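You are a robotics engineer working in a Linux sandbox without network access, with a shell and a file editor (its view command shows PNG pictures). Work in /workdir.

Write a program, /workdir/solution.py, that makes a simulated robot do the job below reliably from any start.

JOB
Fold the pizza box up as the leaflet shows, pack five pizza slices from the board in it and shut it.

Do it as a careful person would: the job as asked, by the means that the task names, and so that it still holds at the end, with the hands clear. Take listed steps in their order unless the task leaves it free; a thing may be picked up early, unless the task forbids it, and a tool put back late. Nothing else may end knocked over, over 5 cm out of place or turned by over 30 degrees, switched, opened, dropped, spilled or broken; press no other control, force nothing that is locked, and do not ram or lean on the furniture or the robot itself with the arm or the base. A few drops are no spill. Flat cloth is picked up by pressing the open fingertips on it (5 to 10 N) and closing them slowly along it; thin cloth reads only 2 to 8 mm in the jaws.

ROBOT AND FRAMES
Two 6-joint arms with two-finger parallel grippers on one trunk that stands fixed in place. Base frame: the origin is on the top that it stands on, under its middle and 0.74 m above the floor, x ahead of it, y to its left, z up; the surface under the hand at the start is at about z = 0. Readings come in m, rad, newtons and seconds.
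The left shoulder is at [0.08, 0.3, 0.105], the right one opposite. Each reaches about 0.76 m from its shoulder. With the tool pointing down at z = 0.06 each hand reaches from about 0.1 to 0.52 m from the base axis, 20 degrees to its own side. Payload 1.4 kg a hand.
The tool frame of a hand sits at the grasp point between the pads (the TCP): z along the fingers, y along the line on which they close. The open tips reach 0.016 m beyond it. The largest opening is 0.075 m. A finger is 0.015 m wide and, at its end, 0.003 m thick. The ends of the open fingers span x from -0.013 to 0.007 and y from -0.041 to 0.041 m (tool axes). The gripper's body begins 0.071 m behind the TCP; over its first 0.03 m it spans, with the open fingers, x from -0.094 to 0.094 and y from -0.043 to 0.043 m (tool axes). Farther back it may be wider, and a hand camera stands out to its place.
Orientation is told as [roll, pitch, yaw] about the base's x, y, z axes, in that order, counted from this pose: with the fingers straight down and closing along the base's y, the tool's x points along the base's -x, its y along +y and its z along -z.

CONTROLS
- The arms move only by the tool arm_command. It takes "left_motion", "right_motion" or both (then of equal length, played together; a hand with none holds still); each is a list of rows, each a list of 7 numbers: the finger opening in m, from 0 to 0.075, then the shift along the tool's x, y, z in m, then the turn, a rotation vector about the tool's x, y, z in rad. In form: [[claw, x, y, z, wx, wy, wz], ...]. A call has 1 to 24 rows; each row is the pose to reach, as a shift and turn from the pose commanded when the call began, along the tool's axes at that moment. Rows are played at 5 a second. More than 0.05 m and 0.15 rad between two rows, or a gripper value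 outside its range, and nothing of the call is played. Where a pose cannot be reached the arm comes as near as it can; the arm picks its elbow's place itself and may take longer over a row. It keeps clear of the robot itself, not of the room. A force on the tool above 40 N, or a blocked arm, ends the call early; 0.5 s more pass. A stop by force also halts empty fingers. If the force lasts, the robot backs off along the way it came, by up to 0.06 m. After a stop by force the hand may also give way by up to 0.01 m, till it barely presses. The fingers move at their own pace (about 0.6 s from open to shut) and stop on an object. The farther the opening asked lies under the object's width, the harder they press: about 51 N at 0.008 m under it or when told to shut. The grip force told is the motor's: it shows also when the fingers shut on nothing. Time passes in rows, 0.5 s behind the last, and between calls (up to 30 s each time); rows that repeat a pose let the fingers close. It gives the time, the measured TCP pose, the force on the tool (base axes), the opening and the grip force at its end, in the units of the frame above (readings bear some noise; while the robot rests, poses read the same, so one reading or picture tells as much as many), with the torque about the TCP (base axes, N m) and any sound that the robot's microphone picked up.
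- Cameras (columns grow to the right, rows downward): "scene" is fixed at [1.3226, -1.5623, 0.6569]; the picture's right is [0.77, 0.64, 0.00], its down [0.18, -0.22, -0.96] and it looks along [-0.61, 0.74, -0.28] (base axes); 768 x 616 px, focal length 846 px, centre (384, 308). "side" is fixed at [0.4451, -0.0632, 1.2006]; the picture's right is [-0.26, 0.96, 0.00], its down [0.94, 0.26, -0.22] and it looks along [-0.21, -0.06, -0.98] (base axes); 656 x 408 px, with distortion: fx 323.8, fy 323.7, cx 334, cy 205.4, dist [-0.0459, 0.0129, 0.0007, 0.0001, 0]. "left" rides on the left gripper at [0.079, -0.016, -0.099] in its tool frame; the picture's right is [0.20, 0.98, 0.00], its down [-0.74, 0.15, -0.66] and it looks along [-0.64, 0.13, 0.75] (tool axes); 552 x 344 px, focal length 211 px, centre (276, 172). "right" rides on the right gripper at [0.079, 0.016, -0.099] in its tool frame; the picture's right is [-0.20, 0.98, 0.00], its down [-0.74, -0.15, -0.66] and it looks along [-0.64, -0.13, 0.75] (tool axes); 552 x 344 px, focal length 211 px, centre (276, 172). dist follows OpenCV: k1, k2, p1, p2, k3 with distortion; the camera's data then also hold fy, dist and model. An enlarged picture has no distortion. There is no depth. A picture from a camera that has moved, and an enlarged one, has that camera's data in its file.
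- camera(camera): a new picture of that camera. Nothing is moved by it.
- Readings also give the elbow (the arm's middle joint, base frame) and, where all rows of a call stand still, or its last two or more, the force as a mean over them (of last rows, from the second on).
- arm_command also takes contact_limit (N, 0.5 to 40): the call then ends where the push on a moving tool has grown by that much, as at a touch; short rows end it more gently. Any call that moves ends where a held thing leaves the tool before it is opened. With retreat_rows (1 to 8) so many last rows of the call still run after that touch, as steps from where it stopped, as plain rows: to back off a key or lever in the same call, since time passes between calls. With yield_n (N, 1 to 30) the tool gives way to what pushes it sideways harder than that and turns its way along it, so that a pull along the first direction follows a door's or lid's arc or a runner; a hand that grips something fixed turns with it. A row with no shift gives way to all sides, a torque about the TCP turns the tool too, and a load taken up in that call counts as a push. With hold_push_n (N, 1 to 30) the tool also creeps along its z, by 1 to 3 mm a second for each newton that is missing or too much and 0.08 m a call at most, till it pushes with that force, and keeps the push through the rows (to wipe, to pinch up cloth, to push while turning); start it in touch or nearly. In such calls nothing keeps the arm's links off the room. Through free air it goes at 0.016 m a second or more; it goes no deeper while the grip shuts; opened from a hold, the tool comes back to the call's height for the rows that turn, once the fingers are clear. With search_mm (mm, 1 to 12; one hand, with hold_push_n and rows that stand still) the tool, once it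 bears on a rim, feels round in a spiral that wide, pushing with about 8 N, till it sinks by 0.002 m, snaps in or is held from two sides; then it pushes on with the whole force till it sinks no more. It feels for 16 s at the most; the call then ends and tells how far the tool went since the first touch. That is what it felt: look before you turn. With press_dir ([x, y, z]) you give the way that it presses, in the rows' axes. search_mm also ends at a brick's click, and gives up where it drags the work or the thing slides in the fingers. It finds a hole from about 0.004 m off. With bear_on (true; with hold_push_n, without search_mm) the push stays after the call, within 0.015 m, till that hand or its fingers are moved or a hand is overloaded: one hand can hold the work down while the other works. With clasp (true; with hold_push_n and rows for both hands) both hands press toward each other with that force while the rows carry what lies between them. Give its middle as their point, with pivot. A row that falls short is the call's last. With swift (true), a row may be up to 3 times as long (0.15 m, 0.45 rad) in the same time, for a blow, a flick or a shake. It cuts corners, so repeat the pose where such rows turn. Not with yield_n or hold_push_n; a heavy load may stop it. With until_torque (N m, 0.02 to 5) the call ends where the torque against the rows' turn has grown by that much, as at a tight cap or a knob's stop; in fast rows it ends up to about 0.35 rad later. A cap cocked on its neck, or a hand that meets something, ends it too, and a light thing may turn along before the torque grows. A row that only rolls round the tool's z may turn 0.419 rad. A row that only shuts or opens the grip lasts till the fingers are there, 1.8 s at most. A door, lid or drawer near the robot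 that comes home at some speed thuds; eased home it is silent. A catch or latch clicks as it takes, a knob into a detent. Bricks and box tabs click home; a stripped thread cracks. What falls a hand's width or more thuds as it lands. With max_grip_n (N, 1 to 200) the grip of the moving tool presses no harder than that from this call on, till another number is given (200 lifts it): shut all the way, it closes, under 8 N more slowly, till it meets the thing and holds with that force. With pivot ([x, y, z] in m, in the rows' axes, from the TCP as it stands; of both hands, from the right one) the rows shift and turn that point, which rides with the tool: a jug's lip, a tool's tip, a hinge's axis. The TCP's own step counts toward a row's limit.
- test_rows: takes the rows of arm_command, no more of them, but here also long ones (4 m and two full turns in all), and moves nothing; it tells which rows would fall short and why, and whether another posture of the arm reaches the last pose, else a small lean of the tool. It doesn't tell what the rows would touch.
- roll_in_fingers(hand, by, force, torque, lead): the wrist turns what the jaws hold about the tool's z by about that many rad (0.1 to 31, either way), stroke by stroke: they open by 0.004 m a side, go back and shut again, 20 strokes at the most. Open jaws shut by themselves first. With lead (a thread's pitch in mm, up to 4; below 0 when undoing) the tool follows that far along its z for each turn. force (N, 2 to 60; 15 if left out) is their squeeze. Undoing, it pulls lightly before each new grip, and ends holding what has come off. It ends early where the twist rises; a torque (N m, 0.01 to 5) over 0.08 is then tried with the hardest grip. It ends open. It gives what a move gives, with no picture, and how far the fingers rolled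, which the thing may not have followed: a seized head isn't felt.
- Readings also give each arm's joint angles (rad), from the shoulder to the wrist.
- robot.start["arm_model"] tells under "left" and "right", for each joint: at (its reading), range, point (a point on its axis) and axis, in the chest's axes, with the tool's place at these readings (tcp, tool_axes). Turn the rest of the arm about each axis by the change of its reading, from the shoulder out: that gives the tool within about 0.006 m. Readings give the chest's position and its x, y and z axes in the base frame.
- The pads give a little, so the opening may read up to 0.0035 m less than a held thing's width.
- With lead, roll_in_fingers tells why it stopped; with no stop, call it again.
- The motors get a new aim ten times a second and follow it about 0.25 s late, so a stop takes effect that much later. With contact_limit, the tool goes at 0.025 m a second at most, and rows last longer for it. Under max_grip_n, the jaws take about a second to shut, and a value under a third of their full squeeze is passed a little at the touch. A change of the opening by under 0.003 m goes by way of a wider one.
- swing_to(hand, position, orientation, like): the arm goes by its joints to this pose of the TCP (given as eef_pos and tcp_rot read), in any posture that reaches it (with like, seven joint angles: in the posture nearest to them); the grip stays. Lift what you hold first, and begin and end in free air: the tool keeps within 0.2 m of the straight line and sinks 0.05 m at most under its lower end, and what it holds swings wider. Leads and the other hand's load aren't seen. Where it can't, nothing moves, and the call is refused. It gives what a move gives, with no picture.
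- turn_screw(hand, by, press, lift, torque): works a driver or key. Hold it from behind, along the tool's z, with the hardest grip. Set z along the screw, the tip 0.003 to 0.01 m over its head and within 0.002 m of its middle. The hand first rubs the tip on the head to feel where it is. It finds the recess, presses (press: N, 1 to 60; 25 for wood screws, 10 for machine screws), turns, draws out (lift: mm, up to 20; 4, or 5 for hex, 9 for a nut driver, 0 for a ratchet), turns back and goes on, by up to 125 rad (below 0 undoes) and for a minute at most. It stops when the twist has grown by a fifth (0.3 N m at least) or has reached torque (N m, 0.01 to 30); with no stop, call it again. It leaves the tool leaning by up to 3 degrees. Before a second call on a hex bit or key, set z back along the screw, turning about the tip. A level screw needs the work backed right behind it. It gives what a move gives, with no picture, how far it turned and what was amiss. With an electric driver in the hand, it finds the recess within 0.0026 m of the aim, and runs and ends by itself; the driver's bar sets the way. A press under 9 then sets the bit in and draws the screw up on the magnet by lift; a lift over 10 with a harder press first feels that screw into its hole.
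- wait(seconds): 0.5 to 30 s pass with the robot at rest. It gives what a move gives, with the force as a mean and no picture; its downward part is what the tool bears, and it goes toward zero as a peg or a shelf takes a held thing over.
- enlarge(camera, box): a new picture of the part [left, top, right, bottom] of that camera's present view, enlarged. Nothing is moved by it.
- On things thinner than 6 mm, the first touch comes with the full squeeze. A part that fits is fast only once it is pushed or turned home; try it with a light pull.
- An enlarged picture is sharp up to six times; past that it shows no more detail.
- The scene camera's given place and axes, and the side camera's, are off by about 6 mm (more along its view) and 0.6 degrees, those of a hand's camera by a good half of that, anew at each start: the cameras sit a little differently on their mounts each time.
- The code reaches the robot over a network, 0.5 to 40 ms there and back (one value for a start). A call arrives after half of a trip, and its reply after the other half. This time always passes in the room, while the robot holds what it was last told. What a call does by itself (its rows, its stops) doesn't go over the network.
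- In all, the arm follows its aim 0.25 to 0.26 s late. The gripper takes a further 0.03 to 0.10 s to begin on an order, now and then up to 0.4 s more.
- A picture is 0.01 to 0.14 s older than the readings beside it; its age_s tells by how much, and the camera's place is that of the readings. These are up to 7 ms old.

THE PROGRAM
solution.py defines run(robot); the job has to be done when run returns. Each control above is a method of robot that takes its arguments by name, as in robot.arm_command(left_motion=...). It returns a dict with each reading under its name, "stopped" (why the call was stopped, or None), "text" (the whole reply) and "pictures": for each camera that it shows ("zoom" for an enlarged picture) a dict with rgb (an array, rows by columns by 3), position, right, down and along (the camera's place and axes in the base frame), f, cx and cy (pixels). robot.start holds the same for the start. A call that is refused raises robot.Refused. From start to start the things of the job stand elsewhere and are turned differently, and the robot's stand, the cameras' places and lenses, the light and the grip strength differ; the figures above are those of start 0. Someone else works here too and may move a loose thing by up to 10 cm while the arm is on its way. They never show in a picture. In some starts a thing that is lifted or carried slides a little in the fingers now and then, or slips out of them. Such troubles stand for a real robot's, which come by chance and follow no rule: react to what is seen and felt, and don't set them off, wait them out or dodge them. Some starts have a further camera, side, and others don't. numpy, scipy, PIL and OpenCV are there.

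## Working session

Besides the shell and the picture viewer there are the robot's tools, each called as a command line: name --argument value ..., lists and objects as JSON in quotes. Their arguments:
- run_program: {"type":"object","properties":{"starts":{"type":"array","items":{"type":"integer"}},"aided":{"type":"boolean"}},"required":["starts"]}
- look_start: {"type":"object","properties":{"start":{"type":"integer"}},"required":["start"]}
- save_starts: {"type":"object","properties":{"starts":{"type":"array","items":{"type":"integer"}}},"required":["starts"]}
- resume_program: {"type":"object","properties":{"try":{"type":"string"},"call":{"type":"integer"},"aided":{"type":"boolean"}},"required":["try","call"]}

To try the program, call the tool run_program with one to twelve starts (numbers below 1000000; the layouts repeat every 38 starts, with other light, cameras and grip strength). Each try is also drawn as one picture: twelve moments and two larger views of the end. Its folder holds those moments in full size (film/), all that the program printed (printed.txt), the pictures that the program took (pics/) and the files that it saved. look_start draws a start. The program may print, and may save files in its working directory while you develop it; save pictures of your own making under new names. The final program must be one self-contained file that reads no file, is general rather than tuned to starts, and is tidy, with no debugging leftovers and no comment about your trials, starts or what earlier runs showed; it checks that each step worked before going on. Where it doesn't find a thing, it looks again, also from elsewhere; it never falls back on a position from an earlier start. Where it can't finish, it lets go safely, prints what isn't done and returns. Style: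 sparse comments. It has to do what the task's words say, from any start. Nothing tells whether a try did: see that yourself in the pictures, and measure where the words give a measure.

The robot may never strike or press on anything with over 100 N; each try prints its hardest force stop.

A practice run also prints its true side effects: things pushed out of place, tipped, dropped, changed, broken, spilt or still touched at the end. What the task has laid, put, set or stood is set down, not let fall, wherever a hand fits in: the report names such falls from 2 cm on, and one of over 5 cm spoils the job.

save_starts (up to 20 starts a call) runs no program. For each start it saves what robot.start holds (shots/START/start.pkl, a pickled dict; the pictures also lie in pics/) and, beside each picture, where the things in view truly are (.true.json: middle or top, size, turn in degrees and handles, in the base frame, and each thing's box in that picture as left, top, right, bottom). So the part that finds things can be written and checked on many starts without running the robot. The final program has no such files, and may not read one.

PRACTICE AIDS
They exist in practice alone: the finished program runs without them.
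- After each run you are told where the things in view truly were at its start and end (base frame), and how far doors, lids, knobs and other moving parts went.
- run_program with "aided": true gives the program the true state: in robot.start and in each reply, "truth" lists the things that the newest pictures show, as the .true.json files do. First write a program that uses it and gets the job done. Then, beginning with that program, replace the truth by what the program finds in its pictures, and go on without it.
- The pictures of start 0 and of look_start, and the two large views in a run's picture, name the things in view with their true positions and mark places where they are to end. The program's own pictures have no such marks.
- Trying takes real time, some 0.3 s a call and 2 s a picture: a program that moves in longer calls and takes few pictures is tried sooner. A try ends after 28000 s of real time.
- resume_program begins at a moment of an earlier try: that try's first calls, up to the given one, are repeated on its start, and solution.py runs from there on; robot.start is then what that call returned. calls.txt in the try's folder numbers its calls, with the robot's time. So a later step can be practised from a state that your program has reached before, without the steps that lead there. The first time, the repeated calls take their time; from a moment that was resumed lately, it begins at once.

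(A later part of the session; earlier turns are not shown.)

```bash
cd /workdir && cat src/world.py
```

```text
def nudge(x):
    return pose(x[:3], turn(x[3:6], 1.0))


def read_pose(reply, hand):
    return pose(reply[hand + '_eef_pos'], Rotation.from_euler('xyz', reply[hand + '_tcp_rot']).as_matrix() @ DOWN)


def read_joints(reply, hand):
    return np.array(reply[hand + '_joint angles'])[[0, 1, 3, 4, 5, 6]]


def weight_torques(chain, q):
    F = chain.frames(q)
    p = [apply(T, a) for T, a in zip(F, chain.point)]
    tool = F[-1] @ chain.home
    loads = [(1, 1.3, (p[1] + p[2]) / 2), (2, 0.9, (p[2] + p[3]) / 2), (3, 0.45, p[4]),
             (4, 0.4, apply(tool, (-0.044, 0, -0.16))), (5, 0.6, apply(tool, (-0.035, 0, -0.085)))]
    tau = np.zeros(6)
    for j in range(1, 6):
        arm = sum(m * (c - p[j]) for link, m, c in loads if link >= j)
        a = F[j][:3, :3] @ chain.axis[j]
        tau[j] = 9.81 * (arm[0] * a[1] - arm[1] * a[0])
    return tau


class View:
    """One picture, with the robot's readings at that time."""

    def __init__(self, camera, picture, reply):
        self.camera, self.reply = camera, reply
        self.rgb = picture['rgb']
        self.f, self.centre = picture['f'], vec(picture['cx'], picture['cy']) - 0.5
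        if 'dist' in picture:
            K = np.array([[self.f, 0, self.centre[0]], [0, picture.get('fy', self.f), self.centre[1]], [0, 0, 1]])
            K2 = K.copy()
            K2[1, 1] = self.f
            self.rgb = cv2.undistort(self.rgb, K, np.array(picture['dist'], float), None, K2)
        u, _, vt = np.linalg.svd(np.column_stack([picture['right'], picture['down'], picture['along']]))
        self.told = pose(picture['position'], u @ vt)
        self.log = np.log(self.rgb.astype(np.float32) + 12)
        self.gray, self.warm = self.log.mean(2), self.log[..., 0] - self.log[..., 2]
        self.size = vec(*self.gray.shape[::-1])
        self.slip = np.zeros(6)
        self.hidden = None

    def gradient(self):
        return np.dstack(np.gradient(cv2.GaussianBlur(self.gray, (0, 0), 0.8))[::-1])

    def project(self, eye, points):
        q = (points - eye[:3, 3]) @ eye[:3, :3]
        return q[..., :2] / np.maximum(q[..., 2:], 1e-3) * self.f + self.centre, q[..., 2]

    def within(self, uv, margin=0):
        return ((uv > margin) & (uv < self.size - 1 - margin)).all(-1)

    def sample(self, image, uv, outside=np.nan):
        uv = np.clip(uv, -1e4, 1e4).astype(np.float32)
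        return np.concatenate([cv2.remap(image, part, None, cv2.INTER_LINEAR, borderValue=(outside,) * 4)
                               for part in np.array_split(uv, 1 + len(uv) // 30000)])


class World:
    """A running estimate of the box's place and folds, and of the errors of the arms and cameras."""

    ARM = [0.005] * 3 + [0.015] * 3 + [0.015] * 3 + [0.05] * 3 + [0.002, 0.003, 0.006, 0.004] + [0.004] * 2
    LENS = [0.003] * 3 + [0.005] * 3
    FIXED = [0.01] * 3 + [0.012] * 3
    SLIP = vec(0.0005, 0.0005, 0.0005, 0.002, 0.002, 0.002)

    def __init__(self, start):
        self.chain = {h: Chain(start, h) for h in HANDS}
        parts = {'box': [0.0] * 6, 'folds': [0.0] * len(FOLDS), 'scene': self.FIXED, 'side': self.FIXED}
        for h in HANDS:
            parts[h + ' arm'], parts[h] = self.ARM, self.LENS
        ends = np.cumsum([len(p) for p in parts.values()])
        self.part = {k: np.arange(e - len(p), e) for (k, p), e in zip(parts.items(), ends)}
        self.x = np.zeros(ends[-1])
        self.P = np.diag(np.concatenate(list(parts.values())) ** 2)

    def box(self, x=None):
        b = (self.x if x is None else x)[self.part['box']]
        return flat_pose(b[0], b[1], b[2]) @ nudge([0, 0, b[3], b[4], b[5], 0])

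    def folds(self, x=None):
        return dict(zip(FOLDS, (self.x if x is None else x)[self.part['folds']]))

    def fold(self, name):
        return self.x[self.index(name)]

    def index(self, name):
        return self.part['folds'][FOLDS.index(name)]

    def assume(self, i, value, spread):
        self.x[i] = value
        self.P[i, :] = self.P[:, i] = 0
        self.P[i, i] = np.square(spread)

    def state(self, views=()):
        return self.x.copy(), self.P.copy(), [(view, view.slip) for view in views]

    def restore(self, state):
        self.x, self.P = state[0].copy(), state[1].copy()
        for view, slip in state[2]:
            view.slip = slip

    def put_box(self, T, shift=0.01, twist=0.03):
        self.assume(self.part['box'], [T[0, 3], T[1, 3], yaw_of(T), 0, 0, 0], [shift, shift, twist, 0, 0, 0])

    def latch(self):
        for name, angle in LOCKED.items():
            self.assume(self.index(name), rad(angle), 0.05 if name in ('rim', 'inner') else 0.008)

    def loosen(self, shift, twist):
        i = self.part['box'][:3]
        self.P[i, i] += np.square([shift, shift, twist])

    def joint_error(self, hand, tau, x):
        e = x[self.part[hand + ' arm']]
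        d = e[6:12].copy()
        d[1:5] += e[12:16] * (tau[1:5] - (6, 3.5, 0, 0))
        d[3:5] += e[16:18] * np.tanh(tau[3:5] / 0.05)
        return d

    def tool(self, hand, reply, x=None, tau=None):
        """Where the tool truly is at these readings."""
        x = self.x if x is None else x
        chain, q = self.chain[hand], read_joints(reply, hand)
        tau = weight_torques(chain, q) if tau is None else tau
        true = nudge(x[self.part[hand + ' arm']]) @ chain.forward(q + self.joint_error(hand, tau, x))
        return true @ inv(chain.forward(q)) @ read_pose(reply, hand)

    def felt(self, hand, reply, spot, height, spread):
        """Takes in that this spot of the tool bears on something of known height."""
        z = apply(self.tool(hand, reply), spot)[2]
        J = np.zeros(len(self.x))
        for i in self.part[hand + ' arm']:
            x = self.x.copy()
            x[i] += 1e-5
            J[i] = (apply(self.tool(hand, reply, x), spot)[2] - z) / 1e-5
        gain = self.P @ J / (J @ self.P @ J + spread ** 2)
        self.x = self.x + gain * (height - z)
        self.P = self.P - np.outer(gain, J @ self.P)

    def motor_joints(self, hand, Ts):
        """The joint readings at which the tool truly is at these poses."""
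        chain = self.chain[hand]
        q = chain.joints(inv(nudge(self.x[self.part[hand + ' arm']])) @ np.asarray(Ts))[0]
        return np.array([a - self.joint_error(hand, weight_torques(chain, a), self.x) for a in q])

    def reach(self, hand, Ts):
        """The posture at each of these true poses, and the room that the arm has there."""
        error = self.joint_error(hand, vec(0, 6, 3.5, 0, 0, 0), self.x)
        q, room = self.chain[hand].joints(Ts, error)
        return q + error, room

    def eye(self, view, x=None, slip=None):
        x = self.x if x is None else x
        slip = view.slip if slip is None else slip
        error = nudge(x[self.part[view.camera]])
        if view.camera not in HANDS:
            return view.told @ error @ nudge(slip * 0.2)
        mount = inv(read_pose(view.reply, view.camera)) @ view.told
        return self.tool(view.camera, view.reply, x) @ nudge(slip) @ mount @ error

    def robot_mask(self, view):
        if view.hidden is None:
            view.hidden = self.draw_robot(view)
        return view.hidden

    def draw_robot(self, view):
        eye = self.eye(view)
        hulls = [capsule_hull(*c) for c in POST]
        for h in HANDS:
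            tool = self.tool(h, view.reply)
            pieces = finger_pieces(view.reply[h + '_width']) + [RAIL]
            capsules = arm_capsules(self.chain[h], read_joints(view.reply, h))
            if h == view.camera:
                capsules = capsules[:3]
            else:
                pieces += [MOTOR, MOUNT]
            hulls += [apply(tool, p) for p in pieces] + [capsule_hull(*c) for c in capsules]
        mask = np.zeros(view.gray.shape, np.uint8)
        for points in hulls:
            depth = (points - eye[:3, 3]) @ eye[:3, 2] - 0.02
            front, behind = np.nonzero(depth > 0)[0], np.nonzero(depth <= 0)[0]
            if not len(front):
                continue
            cuts = [points[i] + (points[j] - points[i]) * depth[i] / (depth[i] - depth[j]) for i in front for j in behind]
            uv = view.project(eye, np.array(list(points[front]) + cuts))[0]
            cv2.fillConvexPoly(mask, cv2.convexHull(np.clip(uv, -2e4, 2e4).astype(np.int32)), 1)
        return cv2.dilate(mask, np.ones((7, 7), np.uint8)).astype(np.float32)

    def frames(self, x=None, angles=None):
        folds = self.folds(x) if angles is None else dict(zip(FOLDS, angles.T))
        return self.box(x) @ np.stack(np.broadcast_arrays(*panel_frames(folds).values()), -3)

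    def marks(self, view, known=NAMES, angles=None, shown=None):
        """The edge points that this view should show of the known panels, for each case of fold angles."""
        angles = self.x[self.part['folds']][None] if angles is None else angles
        eye, frames = self.eye(view), self.frames(angles=angles)
        local = np.einsum('cpji,cpj->cpi', frames[..., :3, :3], eye[:3, 3] - frames[..., :3, 3])
        solid = np.isin(NAMES, known) & ~np.isin(NAMES, enclosed(self.folds()))
        shown = solid[MARK_PANEL] & solid[MARK_FOLD + 1] & (True if shown is None else shown)
        case, index = np.nonzero(np.tile(shown, (len(angles), 1)))
        panel, fold = MARK_PANEL[index], MARK_FOLD[index]
        upper, angle, cut = local[case, panel, 2] > THICK / 2, angles[case, fold], fold < 0
        ridge, valley = (~cut & upper & (panel == fold + 1) & bent for bent in (angle < 0.2, (angle > 0.6) & (angle < 2)))
        inset = valley * THICK / 2 * np.tan(np.minimum(angle, 2) / 2)
        place = np.column_stack([MARK_XY[index] - MARK_NORMAL[index] * inset[:, None], upper * THICK])
        ray = local[case, panel] - place
        ray /= np.linalg.norm(ray, axis=1, keepdims=True)
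        T = frames[case, panel]
        points = np.einsum('nij,nj->ni', T[:, :3, :3], place) + T[:, :3, 3]
        uv, depth = view.project(eye, points)
        facing = (ray[:, :2] * MARK_NORMAL[index]).sum(1)
        keep = (cut | ridge | valley | (~upper & (angle > 0.9))) & (depth > 0.03) & view.within(uv, -20)
        keep &= (np.abs(ray[:, 2]) > 0.1) | (cut & (facing > 0.3))
        for i in np.nonzero(solid)[0]:
            k = np.nonzero(keep & (panel != i))[0]
            p = np.einsum('nji,nj->ni', frames[case[k], i, :3, :3], points[k] - frames[case[k], i, :3, 3])
            a, b = p[:, 2] - THICK / 2, local[case[k], i, 2] - THICK / 2
            through = np.nonzero(a * b < 0)[0]
            s = (a[through] / (a - b)[through])[:, None]
            keep[k[through[inside(PANELS[NAMES[i]]['outline'], p[through, :2] * (1 - s) + local[case[k[through]], i, :2] * s)]]] = False
        index, points, uv, T = index[keep], points[keep], uv[keep], T[keep]
        out = np.einsum('nij,nj->ni', T[:, :3, :2], MARK_NORMAL[index])
        along = view.project(eye, points + 0.001 * np.cross(T[:, :3, 2], out))[0] - uv
        scale = np.linalg.norm(along, axis=1) + 1e-9
        normal = along[:, ::-1] * (1, -1) / scale[:, None]
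        width = ((view.project(eye, points + 0.001 * out)[0] - uv) * normal).sum(1)
        band = facing[keep] * THICK * view.f / depth[keep]
        far = view.project(eye, points + T[:, :3, 2] * (THICK - 2 * place[keep, 2:]))[0] - uv
        normal *= np.sign(np.where(band > 0.5, (far * normal).sum(1), width))[:, None]
        return dict(case=case[keep], index=index, place=place[keep], uv=uv, normal=normal, width=np.abs(width),
                    weight=np.minimum(1, scale), ridge=ridge[keep], cut=cut[keep], band=band)

    def evidence(self, view, m, reach):
        """How much each place across each mark looks like that edge, in half pixels; and where it can't be seen."""
        pad = 24
        steps = np.arange(-2 * reach - pad, 2 * reach + pad + 1) / 2
        line = m['uv'][:, None] + m['normal'][:, None] * steps[:, None]
        along = m['normal'][:, None, ::-1] * (1, -1)
        profile = np.mean([view.sample(view.gray, line + k * along) for k in (-2, 0, 2)], 0)
        blind = ndimage.maximum_filter1d(np.isnan(profile) | (view.sample(self.robot_mask(view), line, 1) > 0), 7)
        profile = np.nan_to_num(profile, nan=4.0)
        slope = 2 * ndimage.gaussian_filter1d(profile, 1.5, order=1)
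        rising = np.where(m['cut'] & (m['band'] > 1), 0.0, np.where(m['cut'], 0.6, 0.8))[:, None]
        strength = np.maximum(np.tanh(-slope / 0.09), rising * np.tanh(slope / 0.09)) ** 2
        peak = np.abs(slope)
        for sigma, rows in ((2.5, m['width'] < 0.9), (4.5, (m['width'] >= 0.9) & (m['width'] < 1.6)), (7.0, m['width'] >= 1.6)):
            rows = rows & m['ridge']
            dip = ndimage.gaussian_filter1d(profile[rows] - profile[rows].mean(1, keepdims=True), sigma, order=2) * sigma ** 2
            even = np.abs(ndimage.gaussian_filter1d(profile[rows], sigma, order=1) * sigma) < 0.04
            strength[rows] = 0.5 * np.tanh(np.maximum(dip, 0) / 0.02) ** 2 * (dip < 0.07) * even
            peak[rows] = dip
        strength *= np.clip(0.3 + 10 * self.tan(view, m, line), 0.2, 1) ** (m['cut'] & (m['band'] > 1))[:, None]
        strength *= (peak >= np.roll(peak, 1, 1)) & (peak > np.roll(peak, -1, 1)) & ~blind
        return strength[:, pad:-pad], blind[:, pad:-pad]

    @staticmethod
    def tan(view, m, line):
        """How much warmer than its surroundings the strip is where each mark's cut face would show."""
        near, face, far = (view.sample(view.warm, line + (m['normal'] * d[:, None])[:, None])
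                           for d in (0 * m['band'] - 2.5, m['band'] / 2, m['band'] + 2.5))
        return np.nan_to_num(face - (near + far) / 2)

    def odds(self, view, m, reach=1, fresh=1.0):
        """The log odds that each mark has an edge within so many pixels; zero where it can't be seen."""
        if not len(m['uv']):
            return np.zeros(0)
        steps = np.arange(-reach, reach + 1)
        line = m['uv'][:, None] + m['normal'][:, None] * steps[:, None]
        g, n = view.sample(view.gradient, line), m['normal'][:, None]
        across, along = (g * n).sum(2), g[..., 0] * n[..., 1] - g[..., 1] * n[..., 0]
        edge = np.clip(1.7 * np.log(np.maximum(-across, 0.7 * across) / (np.abs(along) + 0.02) + 1e-3) - 1.1, -2, 2 * fresh)
        face = np.clip(40 * (self.tan(view, m, line) - 0.04), -1.5, 2)
        odds = np.where((m['cut'] & (m['band'] > 0.8))[:, None], 0.5 * edge + face, edge) - 0.5 * (steps / reach) ** 2 - 0.1 * reach
        seen = view.sample(self.robot_mask(view), line, 1).max(1) == 0
        return np.nan_to_num(odds.max(1)) * seen * m['weight'] * ~m['ridge']

    scores = {}

    def merit(self, view, known=NAMES):
        """Above zero if the view bears the estimate out."""
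        m = self.marks(view, known)
        odds = self.odds(view, m)
        return (odds - 0.2 * np.abs(odds)).sum() - 8

    def agreement(self, views, known=NAMES):
        """For each panel, the summed log odds of its edges."""
        return sum(np.bincount(MARK_PANEL[m['index']], self.odds(view, m), len(NAMES)) for view in views for m in [self.marks(view, known)])

    def read(self, views, names, cases, prior, known):
        """Sets these folds to the case that suits the pictures best. Gives how sure that is, from 0 to 1."""
        angles = np.tile(self.x[self.part['folds']], (len(cases), 1))
        angles[:, [FOLDS.index(name) for name in names]] = cases
        moving = np.isin(MARK_PANEL, [NAMES.index(name) for name in branch(*names)]) & (MARK_FOLD != FOLDS.index(names[0]))
        thin = 1 if len(names) == 1 else 3
        score, panel = np.zeros(len(cases)), PANELS[names[0]]
        middle = panel['point'] + np.abs(panel['axis']) * np.r_[panel['outline'].mean(0), 0]
        hinge = apply(self.frames()[NAMES.index(panel['parent'])], [middle, middle + 0.01 * panel['axis']])
        for view in views:
            m = self.marks(view, known, angles, moving & (np.arange(len(moving)) % thin == 0))
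            (a, b), depth = view.project(self.eye(view), hinge)
            apart = np.abs((m['uv'] - a) @ unit((b - a)[::-1] * (1, -1))) / (0.003 * view.f / max(0.05, depth[0]) + thin)
            score += np.bincount(m['case'], self.odds(view, m, thin, np.clip(apart[:, None] - 0.7, 0, 1)), len(cases))
        belief = 0.35 * score + prior
        best = np.argmax(belief)
        belief = np.exp(belief - belief[best])
        near = np.abs(np.cumsum(cases - cases[best], 1)).max(1) < 0.1 * thin ** 0.5
        self.assume([self.index(name) for name in names], cases[best], 0.025 * thin)
        self.last = score[best]
        return belief[near].sum() / belief.sum() * np.clip(score[best] / 15, 0, 1)

    def slopes(self, view, m):
        """How far each mark moves across its edge per unit of each unknown, and of the view's own slip."""
        def pixels(frames, eye):
            T = frames[MARK_PANEL[m['index']]]
            points = np.einsum('nij,nj->ni', T[:, :3, :3], m['place']) + T[:, :3, 3]
            return (view.project(eye, points)[0] * m['normal']).sum(1)

        frames, eye = self.frames(), self.eye(view)
        now = pixels(frames, eye)
        J = np.zeros((len(now), len(self.x) + 6))
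        shape = np.r_[self.part['box'], self.part['folds']]
        for i in np.r_[shape, self.part[view.camera], self.part.get(view.camera + ' arm', [])].astype(int):
            if self.P[i, i] > 0:
                x = self.x.copy()
                x[i] += 1e-5
                J[:, i] = ((pixels(self.frames(x), eye) if i in shape else pixels(frames, self.eye(view, x))) - now) / 1e-5
        for i, d in enumerate(np.eye(6)):
            J[:, len(self.x) + i] = (pixels(frames, self.eye(view, slip=view.slip + 1e-5 * d)) - now) / 1e-5
        return J

    def fit(self, views, known=NAMES):
        """Moves the estimate to where the pictures show the card's edges. Gives the share of them found."""
        n, x0 = len(self.x), self.x.copy()
        value, basis = np.linalg.eigh(self.P)
        root = linalg.block_diag((basis * np.sqrt(np.maximum(value, 0)))[:, value > 1e-14], *[np.diag(self.SLIP)] * len(views))
        z = np.zeros(root.shape[1])
        rng = np.random.default_rng(0)
        for stage, (most, thin, least) in enumerate(((70, 3, 1.5), (12, 2, 0.5), (5, 1, 0.05))):
            shown = np.arange(len(MARK_XY)) % thin == 0
            sets = [(k, v, m) for k, v in enumerate(views) for m in [self.marks(v, known, shown=shown)] if len(m['index']) > 2]
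            if not sets:
                self.x = x0
                return 0.0
            rows = []
            for k, v, m in sets:
                J = self.slopes(v, m)
                rows.append(J[:, :n] @ root[:n] + J[:, n:] @ root[n + 6 * k:n + 6 * k + 6])
            A = np.vstack(rows)
            spread = np.percentile(np.linalg.norm(A, axis=1), 90)
            reach = int(np.clip(3 * spread, 5, most))
            strength, blind = (np.vstack(a) for a in zip(*[self.evidence(v, m, reach) for _, v, m in sets]))
            weight = thin * np.concatenate([m['weight'] for _, _, m in sets])
            power, vt = np.linalg.eigh(A.T @ A)
            vt = vt.T[power > least ** 2]
            tries = 1 if stage == 2 else int(np.clip(2 * reach, 8, 120))
            start = rng.normal(size=(tries, len(vt))) * min(0.9, reach / spread / 3)
            start[0] = 0
            step, H, found, at = self.climb(A @ vt.T, strength, weight, reach, vt @ z, start)
            z = z + vt.T @ step
            self.x = x0 + root[:n] @ z
            for k, v in enumerate(views):
                v.slip = root[n + 6 * k:n + 6 * k + 6] @ z
        weight = weight * ~blind[np.arange(len(at)), at] * np.concatenate([~m['ridge'] for _, _, m in sets])
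        share = (weight * found).sum() / (weight.sum() + 5)
        if share < 0.3:
            self.x = x0
            for v in views:
                v.slip = np.zeros(6)
        else:
            gain = root[:n] @ vt.T
            self.P = self.P - gain @ (np.eye(len(H)) - np.linalg.inv(H)) @ gain.T
        return share

    @staticmethod
    def climb(A, strength, weight, reach, z, steps):
        places = np.arange(-2 * reach, 2 * reach + 1) / 2
        rows, pairs = np.arange(len(A)), (A[:, :, None] * A[:, None]).reshape(len(A), -1).astype(np.float32)
        for blur in np.geomspace(max(1.2, reach / 5), 0.9 if reach < 8 else 1.5, 4):
            kernel = np.exp(-0.5 * (np.arange(-int(6 * blur), int(6 * blur) + 1) / 2 / blur) ** 2)
            mass, moment = (np.abs(cv2.filter2D(a, -1, kernel[None], borderType=0)) for a in (strength, strength * (places + reach)))
            moment -= reach * mass
            for _ in range(4):
                at = np.clip(np.round(2 * (steps @ A.T + reach)).astype(int), 0, len(places) - 1)
                a = mass[rows, at]
                pull = weight * a / (a + 0.15) * 0.25 / blur ** 2
                H = (pull.astype(np.float32) @ pairs).reshape(len(steps), len(z), len(z)) + np.eye(len(z))
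                steps = np.linalg.solve(H, ((pull * moment[rows, at] / (a + 1e-9)) @ A - z)[..., None])[..., 0]
            score = 0.5 * (weight * np.minimum(a, 1)).sum(1) - 0.5 * ((z + steps) ** 2).sum(1)
            order = np.argsort(-score)[:max(3, len(steps) // 2)]
            steps = steps[order]
        best = order[0]
        return steps[0], H[best], np.minimum(a[best], 1), at[best]
```

```bash
cd /workdir && wc -l src/*.py && cat src/ops.py
```

```text
    31 src/body.py
   112 src/card.py
    10 src/dbg.py
   227 src/dev.py
    19 src/e17.py
     6 src/e18.py
    11 src/e19.py
    30 src/e20.py
    63 src/e21.py
    85 src/geom.py
   101 src/jobs.py
    96 src/kin.py
   383 src/ops.py
   300 src/packer.py
   511 src/plan.py
   160 src/rig.py
   252 src/sight.py
    37 src/site.py
   106 src/space.py
   400 src/world.py
  2940 total


# The ways to work the card, all in the box's frame. Angles are in degrees here.
WIDTH = {'side': 0.0492, 'wing': 0.0411, 'flap': 0.0413, 'inner': 0.0537}
PLACES = {'side': (0, -0.04, 0.04), 'wing': (-0.215, -0.235, -0.195), 'flap': (0, -0.04, 0.04, -0.08, 0.08),
          'inner': (0, -0.035, 0.035, -0.07, 0.07)}


def kind(name):
    return name.rstrip('+-')


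def sign(name):
    return -1 if name[-1] == '-' else 1


def frames_at(angles):
    return panel_frames({name: rad(a) for name, a in angles.items()})


def span(a, b, step):
    return np.linspace(a, b, 2 + int(abs(b - a) / step))


def toward(angle):
    return vec(math.cos(rad(angle)), 0, math.sin(rad(angle)))


def behind(edge, spot, normal):
    """Where a fingertip has to be to bear on a panel at the spot, or with its pad on the panel's edge."""
    return spot - max(0, (spot - edge) @ normal) * normal


class Move:
    """Steps played in one go, which leave these angles. With feel, a touch-down. With aside, the other hand's fingertips go to
    these places (x, z). With pinches, card has to be in the jaws at the end. With till, a stop by force is borne, and the moves
    `again` follow till the readings pass that test."""

    def __init__(self, *steps, feel=None, aside=(), pinches=False, leaves=None, till=None, again=(), **options):
        self.steps, self.feel, self.aside, self.leaves, self.options = steps, feel, aside, leaves or {}, options
        self.pinches, self.till, self.again = pinches, till, again


class Way:
    """One way to do a job: its moves, what speaks against it, the spots that need the table under them, and the card's sweep."""

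    def __init__(self, *moves, cost=0.0, ground=(), sweep=(), hands=HANDS, pitch=None):
        self.hands, self.pitch = hands, pitch
        self.moves, self.cost, self.ground, self.sweep = moves, cost, np.reshape(ground, (-1, 3)), np.reshape(sweep, (-1, 4))
        self.steps = [s for m in moves for s in m.steps]
        self.Ts = np.array([s.T for s in self.steps])
        self.spans = np.array([s.span for s in self.steps])


def outline_balls(angles, names, radius):
    frames = frames_at(angles)
    points = [apply(frames[n], np.insert(MARK_XY[MARK_PANEL == NAMES.index(n)][::4], 2, 0, 1)) for n in names]
    return np.insert(np.vstack(points), 3, radius, 1)


@functools.cache
def panel_sweep(name):
    names = [n + name[-1] for n in ('ear', 'heel')] if kind(name) == 'side' else [name]
    return np.vstack([outline_balls({name: a}, names, 0.002) for a in (30, 60, 100, 140)])


class Crease:
    """A place on a crease that lies on the table, with one fingertip inside of it and one outside."""

    def __init__(self, name, s, flip):
        panel = PANELS['rim' if name == 'inner' else name]
        self.along, self.out = panel['axis'], np.cross(Z, panel['axis'])
        self.point = panel['point'] * (1, 1, 0) + s * np.abs(self.along)
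        self.width, self.flip = WIDTH[kind(name)], flip

    def step(self, inside, roll, width, jaw=None, press=0, lift=0.0, push=0):
        anchor = self.point - inside * self.out + (THICK + lift) * Z
        R = turn(self.along, rad(roll)) @ axes(-Z, self.flip * self.out)
        return Step(tip_pose(anchor, R, -self.flip * width / 2), width if jaw is None else jaw, -press * Z - push * self.out, anchor, width)

    def across(self, inside, roll, bite):
        s = min(0.99, (inside * math.sin(rad(roll)) + bite) / self.width)
        return inside * math.cos(rad(roll)) + self.width * math.sqrt(1 - s * s)


def lever(name, s, flip, rest, dip, top=48):
    """One fingertip pins the card inside the crease; the other squeezes the panel's edge and rolls it up."""
    c = Crease(name, s, flip)
    bite = c.width * math.sin(rad(max(0, rest)))
    inside = min(0.028, 0.07 - c.width * math.cos(rad(rest)))
    first = np.interp(rest, (3, 12), (-dip, -0.5))
    press, grip = (OPT.get('press', 25), OPT.get('grip', 16)) if rest < 12 else (22, 13)

    def rolled(roll):
        r = max(0, roll)
        return c.step(inside, roll, c.across(inside, roll, bite), 0, press * np.interp(r, (4, 20, 48), (1, 0.72, 0.6)), 0.003 * math.sin(rad(r)), 6 - r / 10)

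    last = c.across(inside, top, bite)
    return Way(Move(c.step(inside, first, OPEN, lift=0.02 + bite)),
               Move(c.step(inside, first, OPEN), feel=(0, -flip * OPEN / 2, TIP)),
               Move(c.step(inside, first, OPEN, press=press)),
               Move(rolled(first), rest=2, max_grip_n=grip),
               Move(*map(rolled, np.r_[np.arange(first, 9, OPT.get('rate', 3))[1:], np.linspace(9, top, OPT.get('late', 7))]), rest=1),
               Move(c.step(inside, top, last, OPEN, 3), c.step(inside, top - 10, OPEN, lift=0.004), c.step(inside, 15, OPEN, lift=0.01),
                    c.step(0.01, 0, OPEN, lift=0.06)),
               cost=abs(dip - 3.3) / 4, ground=[c.point - inside * c.out, c.point + c.width * c.out], sweep=panel_sweep(name))


def press_over(name, s, flip, rest, top, roll):
    """One fingertip pins the card; the other presses a raised panel nearly flat, so that it springs back to upright."""
    c = Crease(name, s, flip)
    inside = min(c.width - 0.006, 0.067 - c.width * math.cos(rad(rest)))
    most = min(top, roll + deg(math.acos((OPT.get('spare', 0.0) - inside * math.cos(rad(roll))) / c.width)))
    bite = c.width * math.sin(rad(rest))
    first, last = c.across(inside, roll, bite), inside * math.sin(rad(most)) / math.sin(rad(most - roll)) + 0.001

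    def at(r, width, press):
        return c.step(inside, r, width, press=press, lift=0.003 * math.sin(rad(r)))

    return Way(Move(c.step(inside, 0, OPEN, lift=0.02 + bite)),
               Move(c.step(inside, 0, OPEN), feel=(0, -flip * OPEN / 2, TIP)),
               Move(at(0, c.across(inside, 0, bite), 12), *[at(r, c.across(inside, r, bite), 18 - r / 8) for r in span(0, roll, 7)[1:]],
                    *[at(roll, w, 12) for w in span(first, last, 0.005)[1:]], max_grip_n=OPT.get('crush', 25), rest=OPT.get('linger', 24)),
               Move(*[at(roll * (1 - k), last + k * (0.066 - last), 6) for k in np.linspace(0, 1, 10)[1:]],
                    c.step(inside - 0.008, 0, OPEN, lift=0.005), c.step(inside - 0.008, 0, OPEN, lift=c.width + 0.012),
                    leaves={name: sprung(most - 14)}),
               cost=(top - most) / 20 + roll / 100, ground=[c.point - inside * c.out], sweep=panel_sweep(name))


def flatten(name, s, flip, rest, top):
    """One fingertip pins the card beyond a raised panel's reach; the other lays the panel flat, so that it springs back to square."""
    c = Crease(name, s, flip)
    inside = min(c.width + 0.004, 0.068 - c.width * math.cos(rad(rest)))

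    def outer(angle, share):
        return vec(inside, 0, -THICK / 2) + THICK / 2 * toward(angle - 90) + share * c.width * toward(angle)

    def at(angle, press, share=1.0):
        roll = share * min(deg(math.atan2(*outer(a, 0.7)[::-2])) for a in (angle, angle - 25))
        tip = outer(angle, 0) @ toward(angle - 90) / math.sin(rad(angle - roll))
        return c.step(inside, roll, max(tip, outer(angle, 1) @ toward(roll)), press=press, lift=0.003 * math.sin(rad(roll)))

    return Way(Move(c.step(inside, 0, OPEN, lift=0.015 + c.width)),
               Move(c.step(inside, 0, OPEN), feel=(0, -flip * OPEN / 2, TIP)),
               Move(*[at(rest, 14, k) for k in (0, 0.5)], *[at(a, np.interp(a, (120, 165), (14, 20))) for a in span(rest, top, 7)],
                    max_grip_n=30, rest=5),
               Move(*[at(a, 8) for a in span(top, 75, 15)[1:]], at(70, 4, 0.5), c.step(inside - 0.008, 0, OPEN, lift=0.005),
                    c.step(inside - 0.008, 0, OPEN, lift=c.width + 0.012), leaves={name: sprung(top)}),
               ground=[c.point - inside * c.out], sweep=panel_sweep(name))


def sprung(angle):
    """Where a crease comes to rest after it was bent this far."""
    return 0.59 * (angle - 15)


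def turn_ear(name, flip, lean, side, now, top):
    """Pinches an ear from above and turns it in past square, so that it springs back to square."""
    end, out = np.sign(PANELS[name]['point'][0]), sign(name)
    R = turn(Z, rad(lean)) @ axes(-out * Y, flip * Z)
    grip = tip_pose(vec(end * (0.1198 if R[0, 0] * end > 0 else 0.1108), out * 0.161, THICK / 2), R)

    def at(angle, jaw=0.0, lift=0.0, wall=np.clip(side, 78, 82)):
        T = frames_at({'side' + name[-1]: wall, name: angle})[name] @ grip
        return Step(shifted(T, -lift * T[:3, 2]), jaw, span=max(jaw, THICK))

    rest = max(now, 0.55 * top)
    return Way(Move(at(now, 0.04, 0.035, side)),
               Move(at(now, 0.04, 0, side), rest=1),
               Move(at(now, 0, 0, side), rest=4, max_grip_n=OPT.get('pinch', 40), pinches=True),
               Move(*map(at, span(now, top, 8)), rest=OPT.get('dwell', 6), leaves={name: top}),
               Move(*map(at, span(top, rest, 8)[1:]), at(rest, 0.025), at(rest, 0.025), at(rest, 0.025, 0.04), leaves={name: rest}),
               cost=abs(lean) / 40)


FINGER_EDGE = np.vstack([np.linspace((x0, 0, 0), (x1, 0, -0.048), 25) for x0, x1 in ((0.0065, 0.007), (-0.004, -0.052))])


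def tuck(name, flip, pitch, side, now, top):
    """The inner finger sweeps an ear round. Then the jaws squeeze it against its side wall, so that it springs back to square."""
    end, out = np.sign(PANELS[name]['point'][0]), sign(name)
    R = turn(Y, rad(pitch)) @ axes(-Z, flip * out * Y)
    edge = FINGER_EDGE @ R.T
    lead = (-end * edge[edge[:, 2] < 0.019, 0]).max()
    arm, wall, first = 0.03, 0.1265 + 0.042 * math.cos(rad(side)), min(now, 75) - 25

    def at(ahead, inner, outer, lift=0.0, push=0.0):
        tip = vec(end * (0.0758 + ahead + lead), out * inner, 0.028 + lift)
        return Step(tip_pose(tip, R, -flip * (outer - inner) / 2), outer - inner, -out * push * Y)

    def sweep(e, lift=0.0, hinge=None):
        radius = np.interp(e, (0, 60, 115), (0.044 - 0.6 * lead, 0.042, arm))
        hinge = hinge or np.interp(e, (first, first + 35, 115), (wall + 0.008, 0.131, 0.128))
        c, s = math.cos(rad(e)), math.sin(rad(e))
        inner = hinge - radius * s
        outer = max(inner + 0.02, np.interp(e, (95, 125), (wall + 0.013, 0.134)))
        return at(radius * c + 0.0015 * s, inner, outer, lift, np.interp(e, (5, 25, 50, 75), (0, 2, 2, 0)) * (now < 20))

    jaw = THICK + arm * math.tan(rad(180 - top))
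    squeeze = [at(-arm, 0.106 + k * (0.022 - jaw), 0.132 - 0.004 * k) for k in np.linspace(0, 1, 4)]
    return Way(Move(sweep(first, 0.036)),
               Move(sweep(first), *map(sweep, span(first, 125, 11)[1:]), squeeze[0], pace=0.015, rest=1, max_grip_n=OPT.get('nip', 15)),
               Move(*squeeze[1:], rest=7, leaves={name: top}),
               Move(at(-arm, 0.104, wall + 0.01), at(-arm, 0.1, wall + 0.014), *map(sweep, (100, 80)), sweep(62, 0, wall + 0.008),
                    sweep(62, 0.036, wall + 0.008), pace=0.018, leaves={name: sprung(top)}),
               cost=0.8 + abs(pitch) / 50 + 60 * (lead - 0.007))


def wall_spot(front, curl, reach, s):
    """A spot on the outside of the inner wall."""
    bend = min(0.85 * curl, 45 + curl / 4)
    return apply(frames_at({'front': front, 'rim': bend, 'inner': curl - bend})['inner'], (0.1348 + reach, s, 0))


def raise_front(s, flip, front, curl, tilt):
    """The shut fingers scoop the inner wall's edge up and swing it on round the front wall's crease."""
    R = axes(toward(270 - tilt), flip * toward(-tilt))

    def step(tip, push=0, up=0):
        return Step(tip_pose(tip, R, -flip * 0.003), 0, -push * X + up * Z)

    def swung(by):
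        crease = vec(0.079, s, 0)
        return crease + turn(-Y, rad(by)) @ (tips[-1] - crease)

    edge, most = wall_spot(front, curl, 0.047, s), OPT.get('swing', 38)
    start = vec(edge[0] + 0.014, s, max(0.006 * math.sin(rad(tilt)), edge[2] - 0.022))
    tips = np.array([wall_spot(front + k * (41 - front), curl + k * max(0, 35 - curl), 0.047, s) for k in np.linspace(0, 1, 9)]) - (0.003, 0, 0.02)
    tips[:, 2] = np.maximum(tips[:, 2], start[2] + 0.001)
    return Way(Move(step(start + 0.04 * toward(90 - tilt) + 0.02 * Z)),
               Move(step(start), feel=(0, flip * 0.003, TIP) if start[2] < 0.0031 else None),
               Move(step(start + 0.001 * Z), *[step(tip, 5, 4 - k / 2) for k, tip in enumerate(tips)], pace=0.01, rest=1),
               Move(*[step(swung(by), 5) for by in span(0, most, 6)[1:]], pace=0.01, rest=6),
               Move(*[step(swung(by), max(0, by / 8)) for by in span(most, -10, 12)[1:]], step(swung(-10) + 0.035 * X + 0.01 * Z),
                    step(swung(-10) + 0.04 * X + 0.04 * Z), pace=0.02, leaves={'front': 35}),
               cost=(30 - tilt) / 30, ground=[vec(0.07, s, 0), start])


def lock_front(s, flip, front, curl, tilt, slant):
    """The leading fingertip pushes the front wall against the held side and rides the inner wall over and down.
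    Then the jaws pinch both walls and work the tabs over the floor till they click."""
    def step(tip, tilt, width, push=0, press=0, jaw=None):
        R = turn(toward(-tilt), rad(slant)) @ axes(toward(270 - tilt), flip * toward(-tilt))
        return Step(tip_pose(tip, R, -flip * width / 2), width if jaw is None else jaw, -push * X - press * Z, tip, width)

    def spot(f, c, reach=None):
        root, tip = wall_spot(f, c, 0, s), wall_spot(f, c, reach or np.interp(c, (100, 135), (0.03, 0.04)), s)
        return root + (tip - root) * (min(1, (0.077 - root[2]) / (tip[2] - root[2])) if tip[2] > 0.077 else 1)

    def pushing(f, off=0.0):
        lean = np.interp(f, (60, 88), (tilt, 0))
        tip = behind(wall_spot(f, curl, 0.048, s), spot(f, curl, 0.03 - 0.012 * bent), toward(193 - lean)) + (0.003 + off) * toward(90 * bent)
        return step(tip, lean, wide, *((0, 0) if off else (np.interp(f, (front, 90), (1, 5)) + 3 * bent, 12 * bent)))

    def folding(c, f=90):
        c = max(c, curl + 12 * bent)
        tip, lean = spot(f, c) + np.interp(c, (60, 90), (0.002, 0)) * X, np.interp(c, (110, 150), (0, -5))
        width = min(wide, np.interp(c, (80, 100, 130), (0.06, 0.02, 0)) + (vec(0.0805, s, 0.052) - tip) @ toward(-lean))
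        push = np.interp(c, (60, 120), (5, 3)) * np.interp(f, (85, 90), (0, 1))
        return step(tip, lean, width, push, np.interp(c, (min(curl, 55), 60, 120, 160), (2, 10, 10, 4)))

    def yields(limit):
        return lambda reply, hand: reply[hand + '_force'][2] < limit and not reply['stopped']

    def astride(z):
        return step(home - 0.012 * X + z * Z, 0, 0.034)

    def pinch(lean=0, press=0):
        return step(home, lean, 0.01, 2, press, 0)

    def rock(press, grip):
        return Move(*[pinch(lean, press) for lean in (0, -15, -15, 5, 5, -15, -15, 5, 5, 0)], rest=1, max_grip_n=grip)

    nearly, home = front > 75 and curl > 150, spot(90, 180)
    wide, bent, curl = 0.056, np.interp(curl, (55, 90), (0, 1)), min(curl, 120)
    front = min(front - 12 * (1 - bent), 55 + 25 * bent)
    start = pushing(front, 0.022)
    sweep = [(*wall_spot(90, c, 0.05, v), 0.006) for c in range(0, 180, 15) for v in np.linspace(-0.12, 0.12, 17)]
    down = [folding(c) for c in span(100, 135, 6)[1:]]
    ease = [folding(76, 88), folding(76, 88), *[folding(c, 85) for c in (76, 84, 92, 92, 80, 80, 88, 96, 100, 100)]]
    folds = [Move(astride(0.06)), Move(astride(0), rest=1)] if nearly else [
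        Move(Step(shifted(start.T, 0.04 * Z), wide)),
        Move(start, rest=1),
        Move(*map(pushing, span(front, 90, 6)), pace=0.008, rest=2, max_grip_n=200),
        Move(*map(folding, span(min(curl + 5, 70), 75, 6)), pace=0.005, rest=1),
        Move(*map(folding, (80, 84, 88, 92, 92, 80, 80, 88, 96, 96, 84, 84, 92, 96, 100)), pace=0.005, rest=2,
             till=yields(18), again=[Move(*ease, pace=0.008, rest=2)] * 3),
        Move(*down, rest=1, till=yields(20), again=[Move(*ease, *down, pace=0.012, rest=1)] * 3),
        Move(*map(folding, span(135, 160, 7)[1:]), rest=1)]
    return Way(*folds,
               Move(pinch(-5), rest=5, till=lambda reply, hand: reply['clicks'] >= 2,
                    again=[rock(0, 200), rock(8, 14), rock(0, 30), rock(10, 8), rock(10, 200), rock(8, 14)]),
               Move(pinch(), *map(astride, (0, 0, 0, 0.06)), max_grip_n=200),
               cost=(20 - tilt) / 30 + abs(s) * 5 + abs(slant) / 20, ground=[vec(0.07, s, 0)], sweep=sweep)


# Where each slice is lowered across the box, and where it is then slid to, up to its neighbour.
BERTHS = [(-0.078, -0.086), (-0.022, -0.044), (0.02, -0.002), (0.064, 0.04), (0.091, 0.083)]
PITCHES = (0, 15, -15, 28, -28)


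def slice_grip(pitch, flip):
    return tip_pose(vec(0, 0, 0.009), axes(-Z, flip * X) @ turn(Y, rad(pitch)))


def lay_slice(berth, pitch, flip, hands):
    """Slides a slice up to the last one with the fingertips just above that, and lets it settle."""
    def at(v, lift, jaw=0.0):
        return Step(pose((-0.003, v, THICK + lift), turn(Z, math.pi / 2)) @ slice_grip(pitch, flip), jaw, span=max(jaw, 0.038))

    (first, last), low = BERTHS[berth], 0.012 if berth else 0.001
    return Way(Move(at(first, 0.07)),
               Move(at(first, 0.028), rest=1),
               Move(at(first, low), at(first, low), at(last, low), pace=0.006, rest=2),
               Move(*[at(last, low, 0.048)] * 3, at(last, 0.04, 0.048), at(last, 0.07, 0.048), pace=0.015),
               cost=abs(pitch) / 40, ground=[vec(0, last, 0)], hands=hands, pitch=pitch)


def lid_angles(total, rest=(0, 0)):
    """How the back wall's crease and the lid's share a turn, from where they rest."""
    lid = max(total - 89, rest[1] + 12 * np.clip((total - sum(rest)) / (101 - rest[0]), 0, 1) ** 2)
    return {'back': total - lid, 'lid': lid}


@functools.cache
def lid_sweep(top):
    return np.vstack([outline_balls({**lid_angles(total), 'flap': 65, 'wing+': 88, 'wing-': 88}, ('lid', 'flap', 'wing+', 'wing-'), 0.002)
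                      for total in span(12, top, 8)])


def raise_lid(wing, flip, first, top, pitches):
    """Pinches a wing lightly, so that it can turn in the fingers, and raises the back wall and the lid by it."""
    def at(total, jaw=0, back=0.0):
        pin = apply(frames_at({**lid_angles(total), wing: 93})[wing], (-0.213, sign(wing) * 0.15, THICK / 2))
        up = toward(90 - np.interp(total, (0, top), pitches))
        return Step(tip_pose(pin + (back - 0.009) * up, axes(-up + 0.05 * sign(wing) * Y, flip * Y)), jaw)

    rest = max(first, 0.5 * (top - 25))
    return Way(Move(at(first, 0.04, 0.04)),
               Move(at(first, 0.04), rest=1),
               Move(at(first), rest=4, max_grip_n=15, pinches=True),
               Move(*map(at, span(first, top, 6)[1:]), rest=6, leaves=lid_angles(top)),
               Move(*map(at, span(top, rest, 8)[1:]), at(rest, 0.036), at(rest, 0.036), at(rest, 0.036, 0.05), leaves={'back': rest, 'lid': 0}),
               cost=(95 - top) / 25 + abs(pitches[0]) / 100, sweep=lid_sweep(top))


# The fingertips that keep the box from sliding while the lid is swung over, and their way from there round the flap (x, z).
STOP = (0.0845, 0.03)
STEER = [(0.105, 0.035), (0.108, 0.09), (0.088, 0.083), (0.074, 0.074), (0.064, 0.071), (0.056, 0.07)]


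def shut_lid(s, flip, rest, tilts, lean):
    """The rear finger swings the lid over; the other hand steers the flap in behind the front wall."""
    def lid_spot(total, reach):
        return apply(frames_at(lid_angles(total, rest))['lid'], (-0.1282 - reach, s, 0))

    def pushing(total, force=2, off=0.0):
        tilt = np.interp(total, (40, 100, 150), tilts)
        R = turn(X, -flip * rad(lean)) @ turn(Y, -rad(tilt)) @ axes(-Z, flip * X)
        # The flap's tip must stay short of the front finger, or the lid wedges between the jaws.
        most = (0.061 - 0.041 * toward(110 - total) @ toward(tilt)) / max(0.1, toward(180 - total) @ toward(tilt))
        reach = max(0.1495 - most, np.interp(total - rest[1], (60, 92, 160), (0.123, 0.088, 0.112)))
        rear = behind(lid_spot(total, 0.1495), lid_spot(total, reach), toward(tilt))
        rear -= np.interp(total, (0, 60), (0.012, 0)) * Z
        rear += max(0, 0.004 - rear[2]) * Z + off * toward(np.interp(total, (90, 150), (180, 110)))
        return Step(tip_pose(rear, R, -flip * OPEN / 2), OPEN, force * toward(90 - total), rear)

    first = min(sum(rest), 150)
    near = pushing(first, 0, 0.022)
    free = min(Space(card_slabs(np.eye(4), {**{n: rad(a) for n, a in lid_angles(t, rest).items()}, 'flap': 1.1}))
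               .clearance(hand_balls(pushing(t).T, OPEN)[FINGERS:]).min() for t in span(max(first, 60), 160, 15))
    return Way(Move(Step(shifted(near.T, -0.05 * near.T[:3, 2]), OPEN)),
               Move(near, rest=1),
               Move(*map(pushing, span(first, max(first, 120), 6)), pace=0.018, leaves=lid_angles(120)),
               Move(*[pushing(t, 3) for t in span(max(first, 120), OPT.get('ajar', 159), 5)[1:]], pace=0.01, rest=2),
               Move(aside=STEER, pace=0.008, rest=2),
               Move(pushing(167, 5), pace=0.004, rest=2),
               Move(aside=[(0.075, 0.072), (0.115, 0.085)], pace=0.012),
               Move(pushing(174, 9), pushing(180, OPT.get('home', 12)), pace=0.004, rest=OPT.get('stay', 15)),
               Move(pushing(180, 0), pushing(180, 0, 0.012), pace=0.003, rest=2),
               Move(pushing(180, 0, 0.06), leaves=lid_angles(180)),
               cost=abs(lean) / 40 + abs(s) * 5 + (25 - tilts[1]) / 40 + (100 * max(0, 0.015 - free) if free > 0.004 else np.inf),
               sweep=lid_sweep(160))
```

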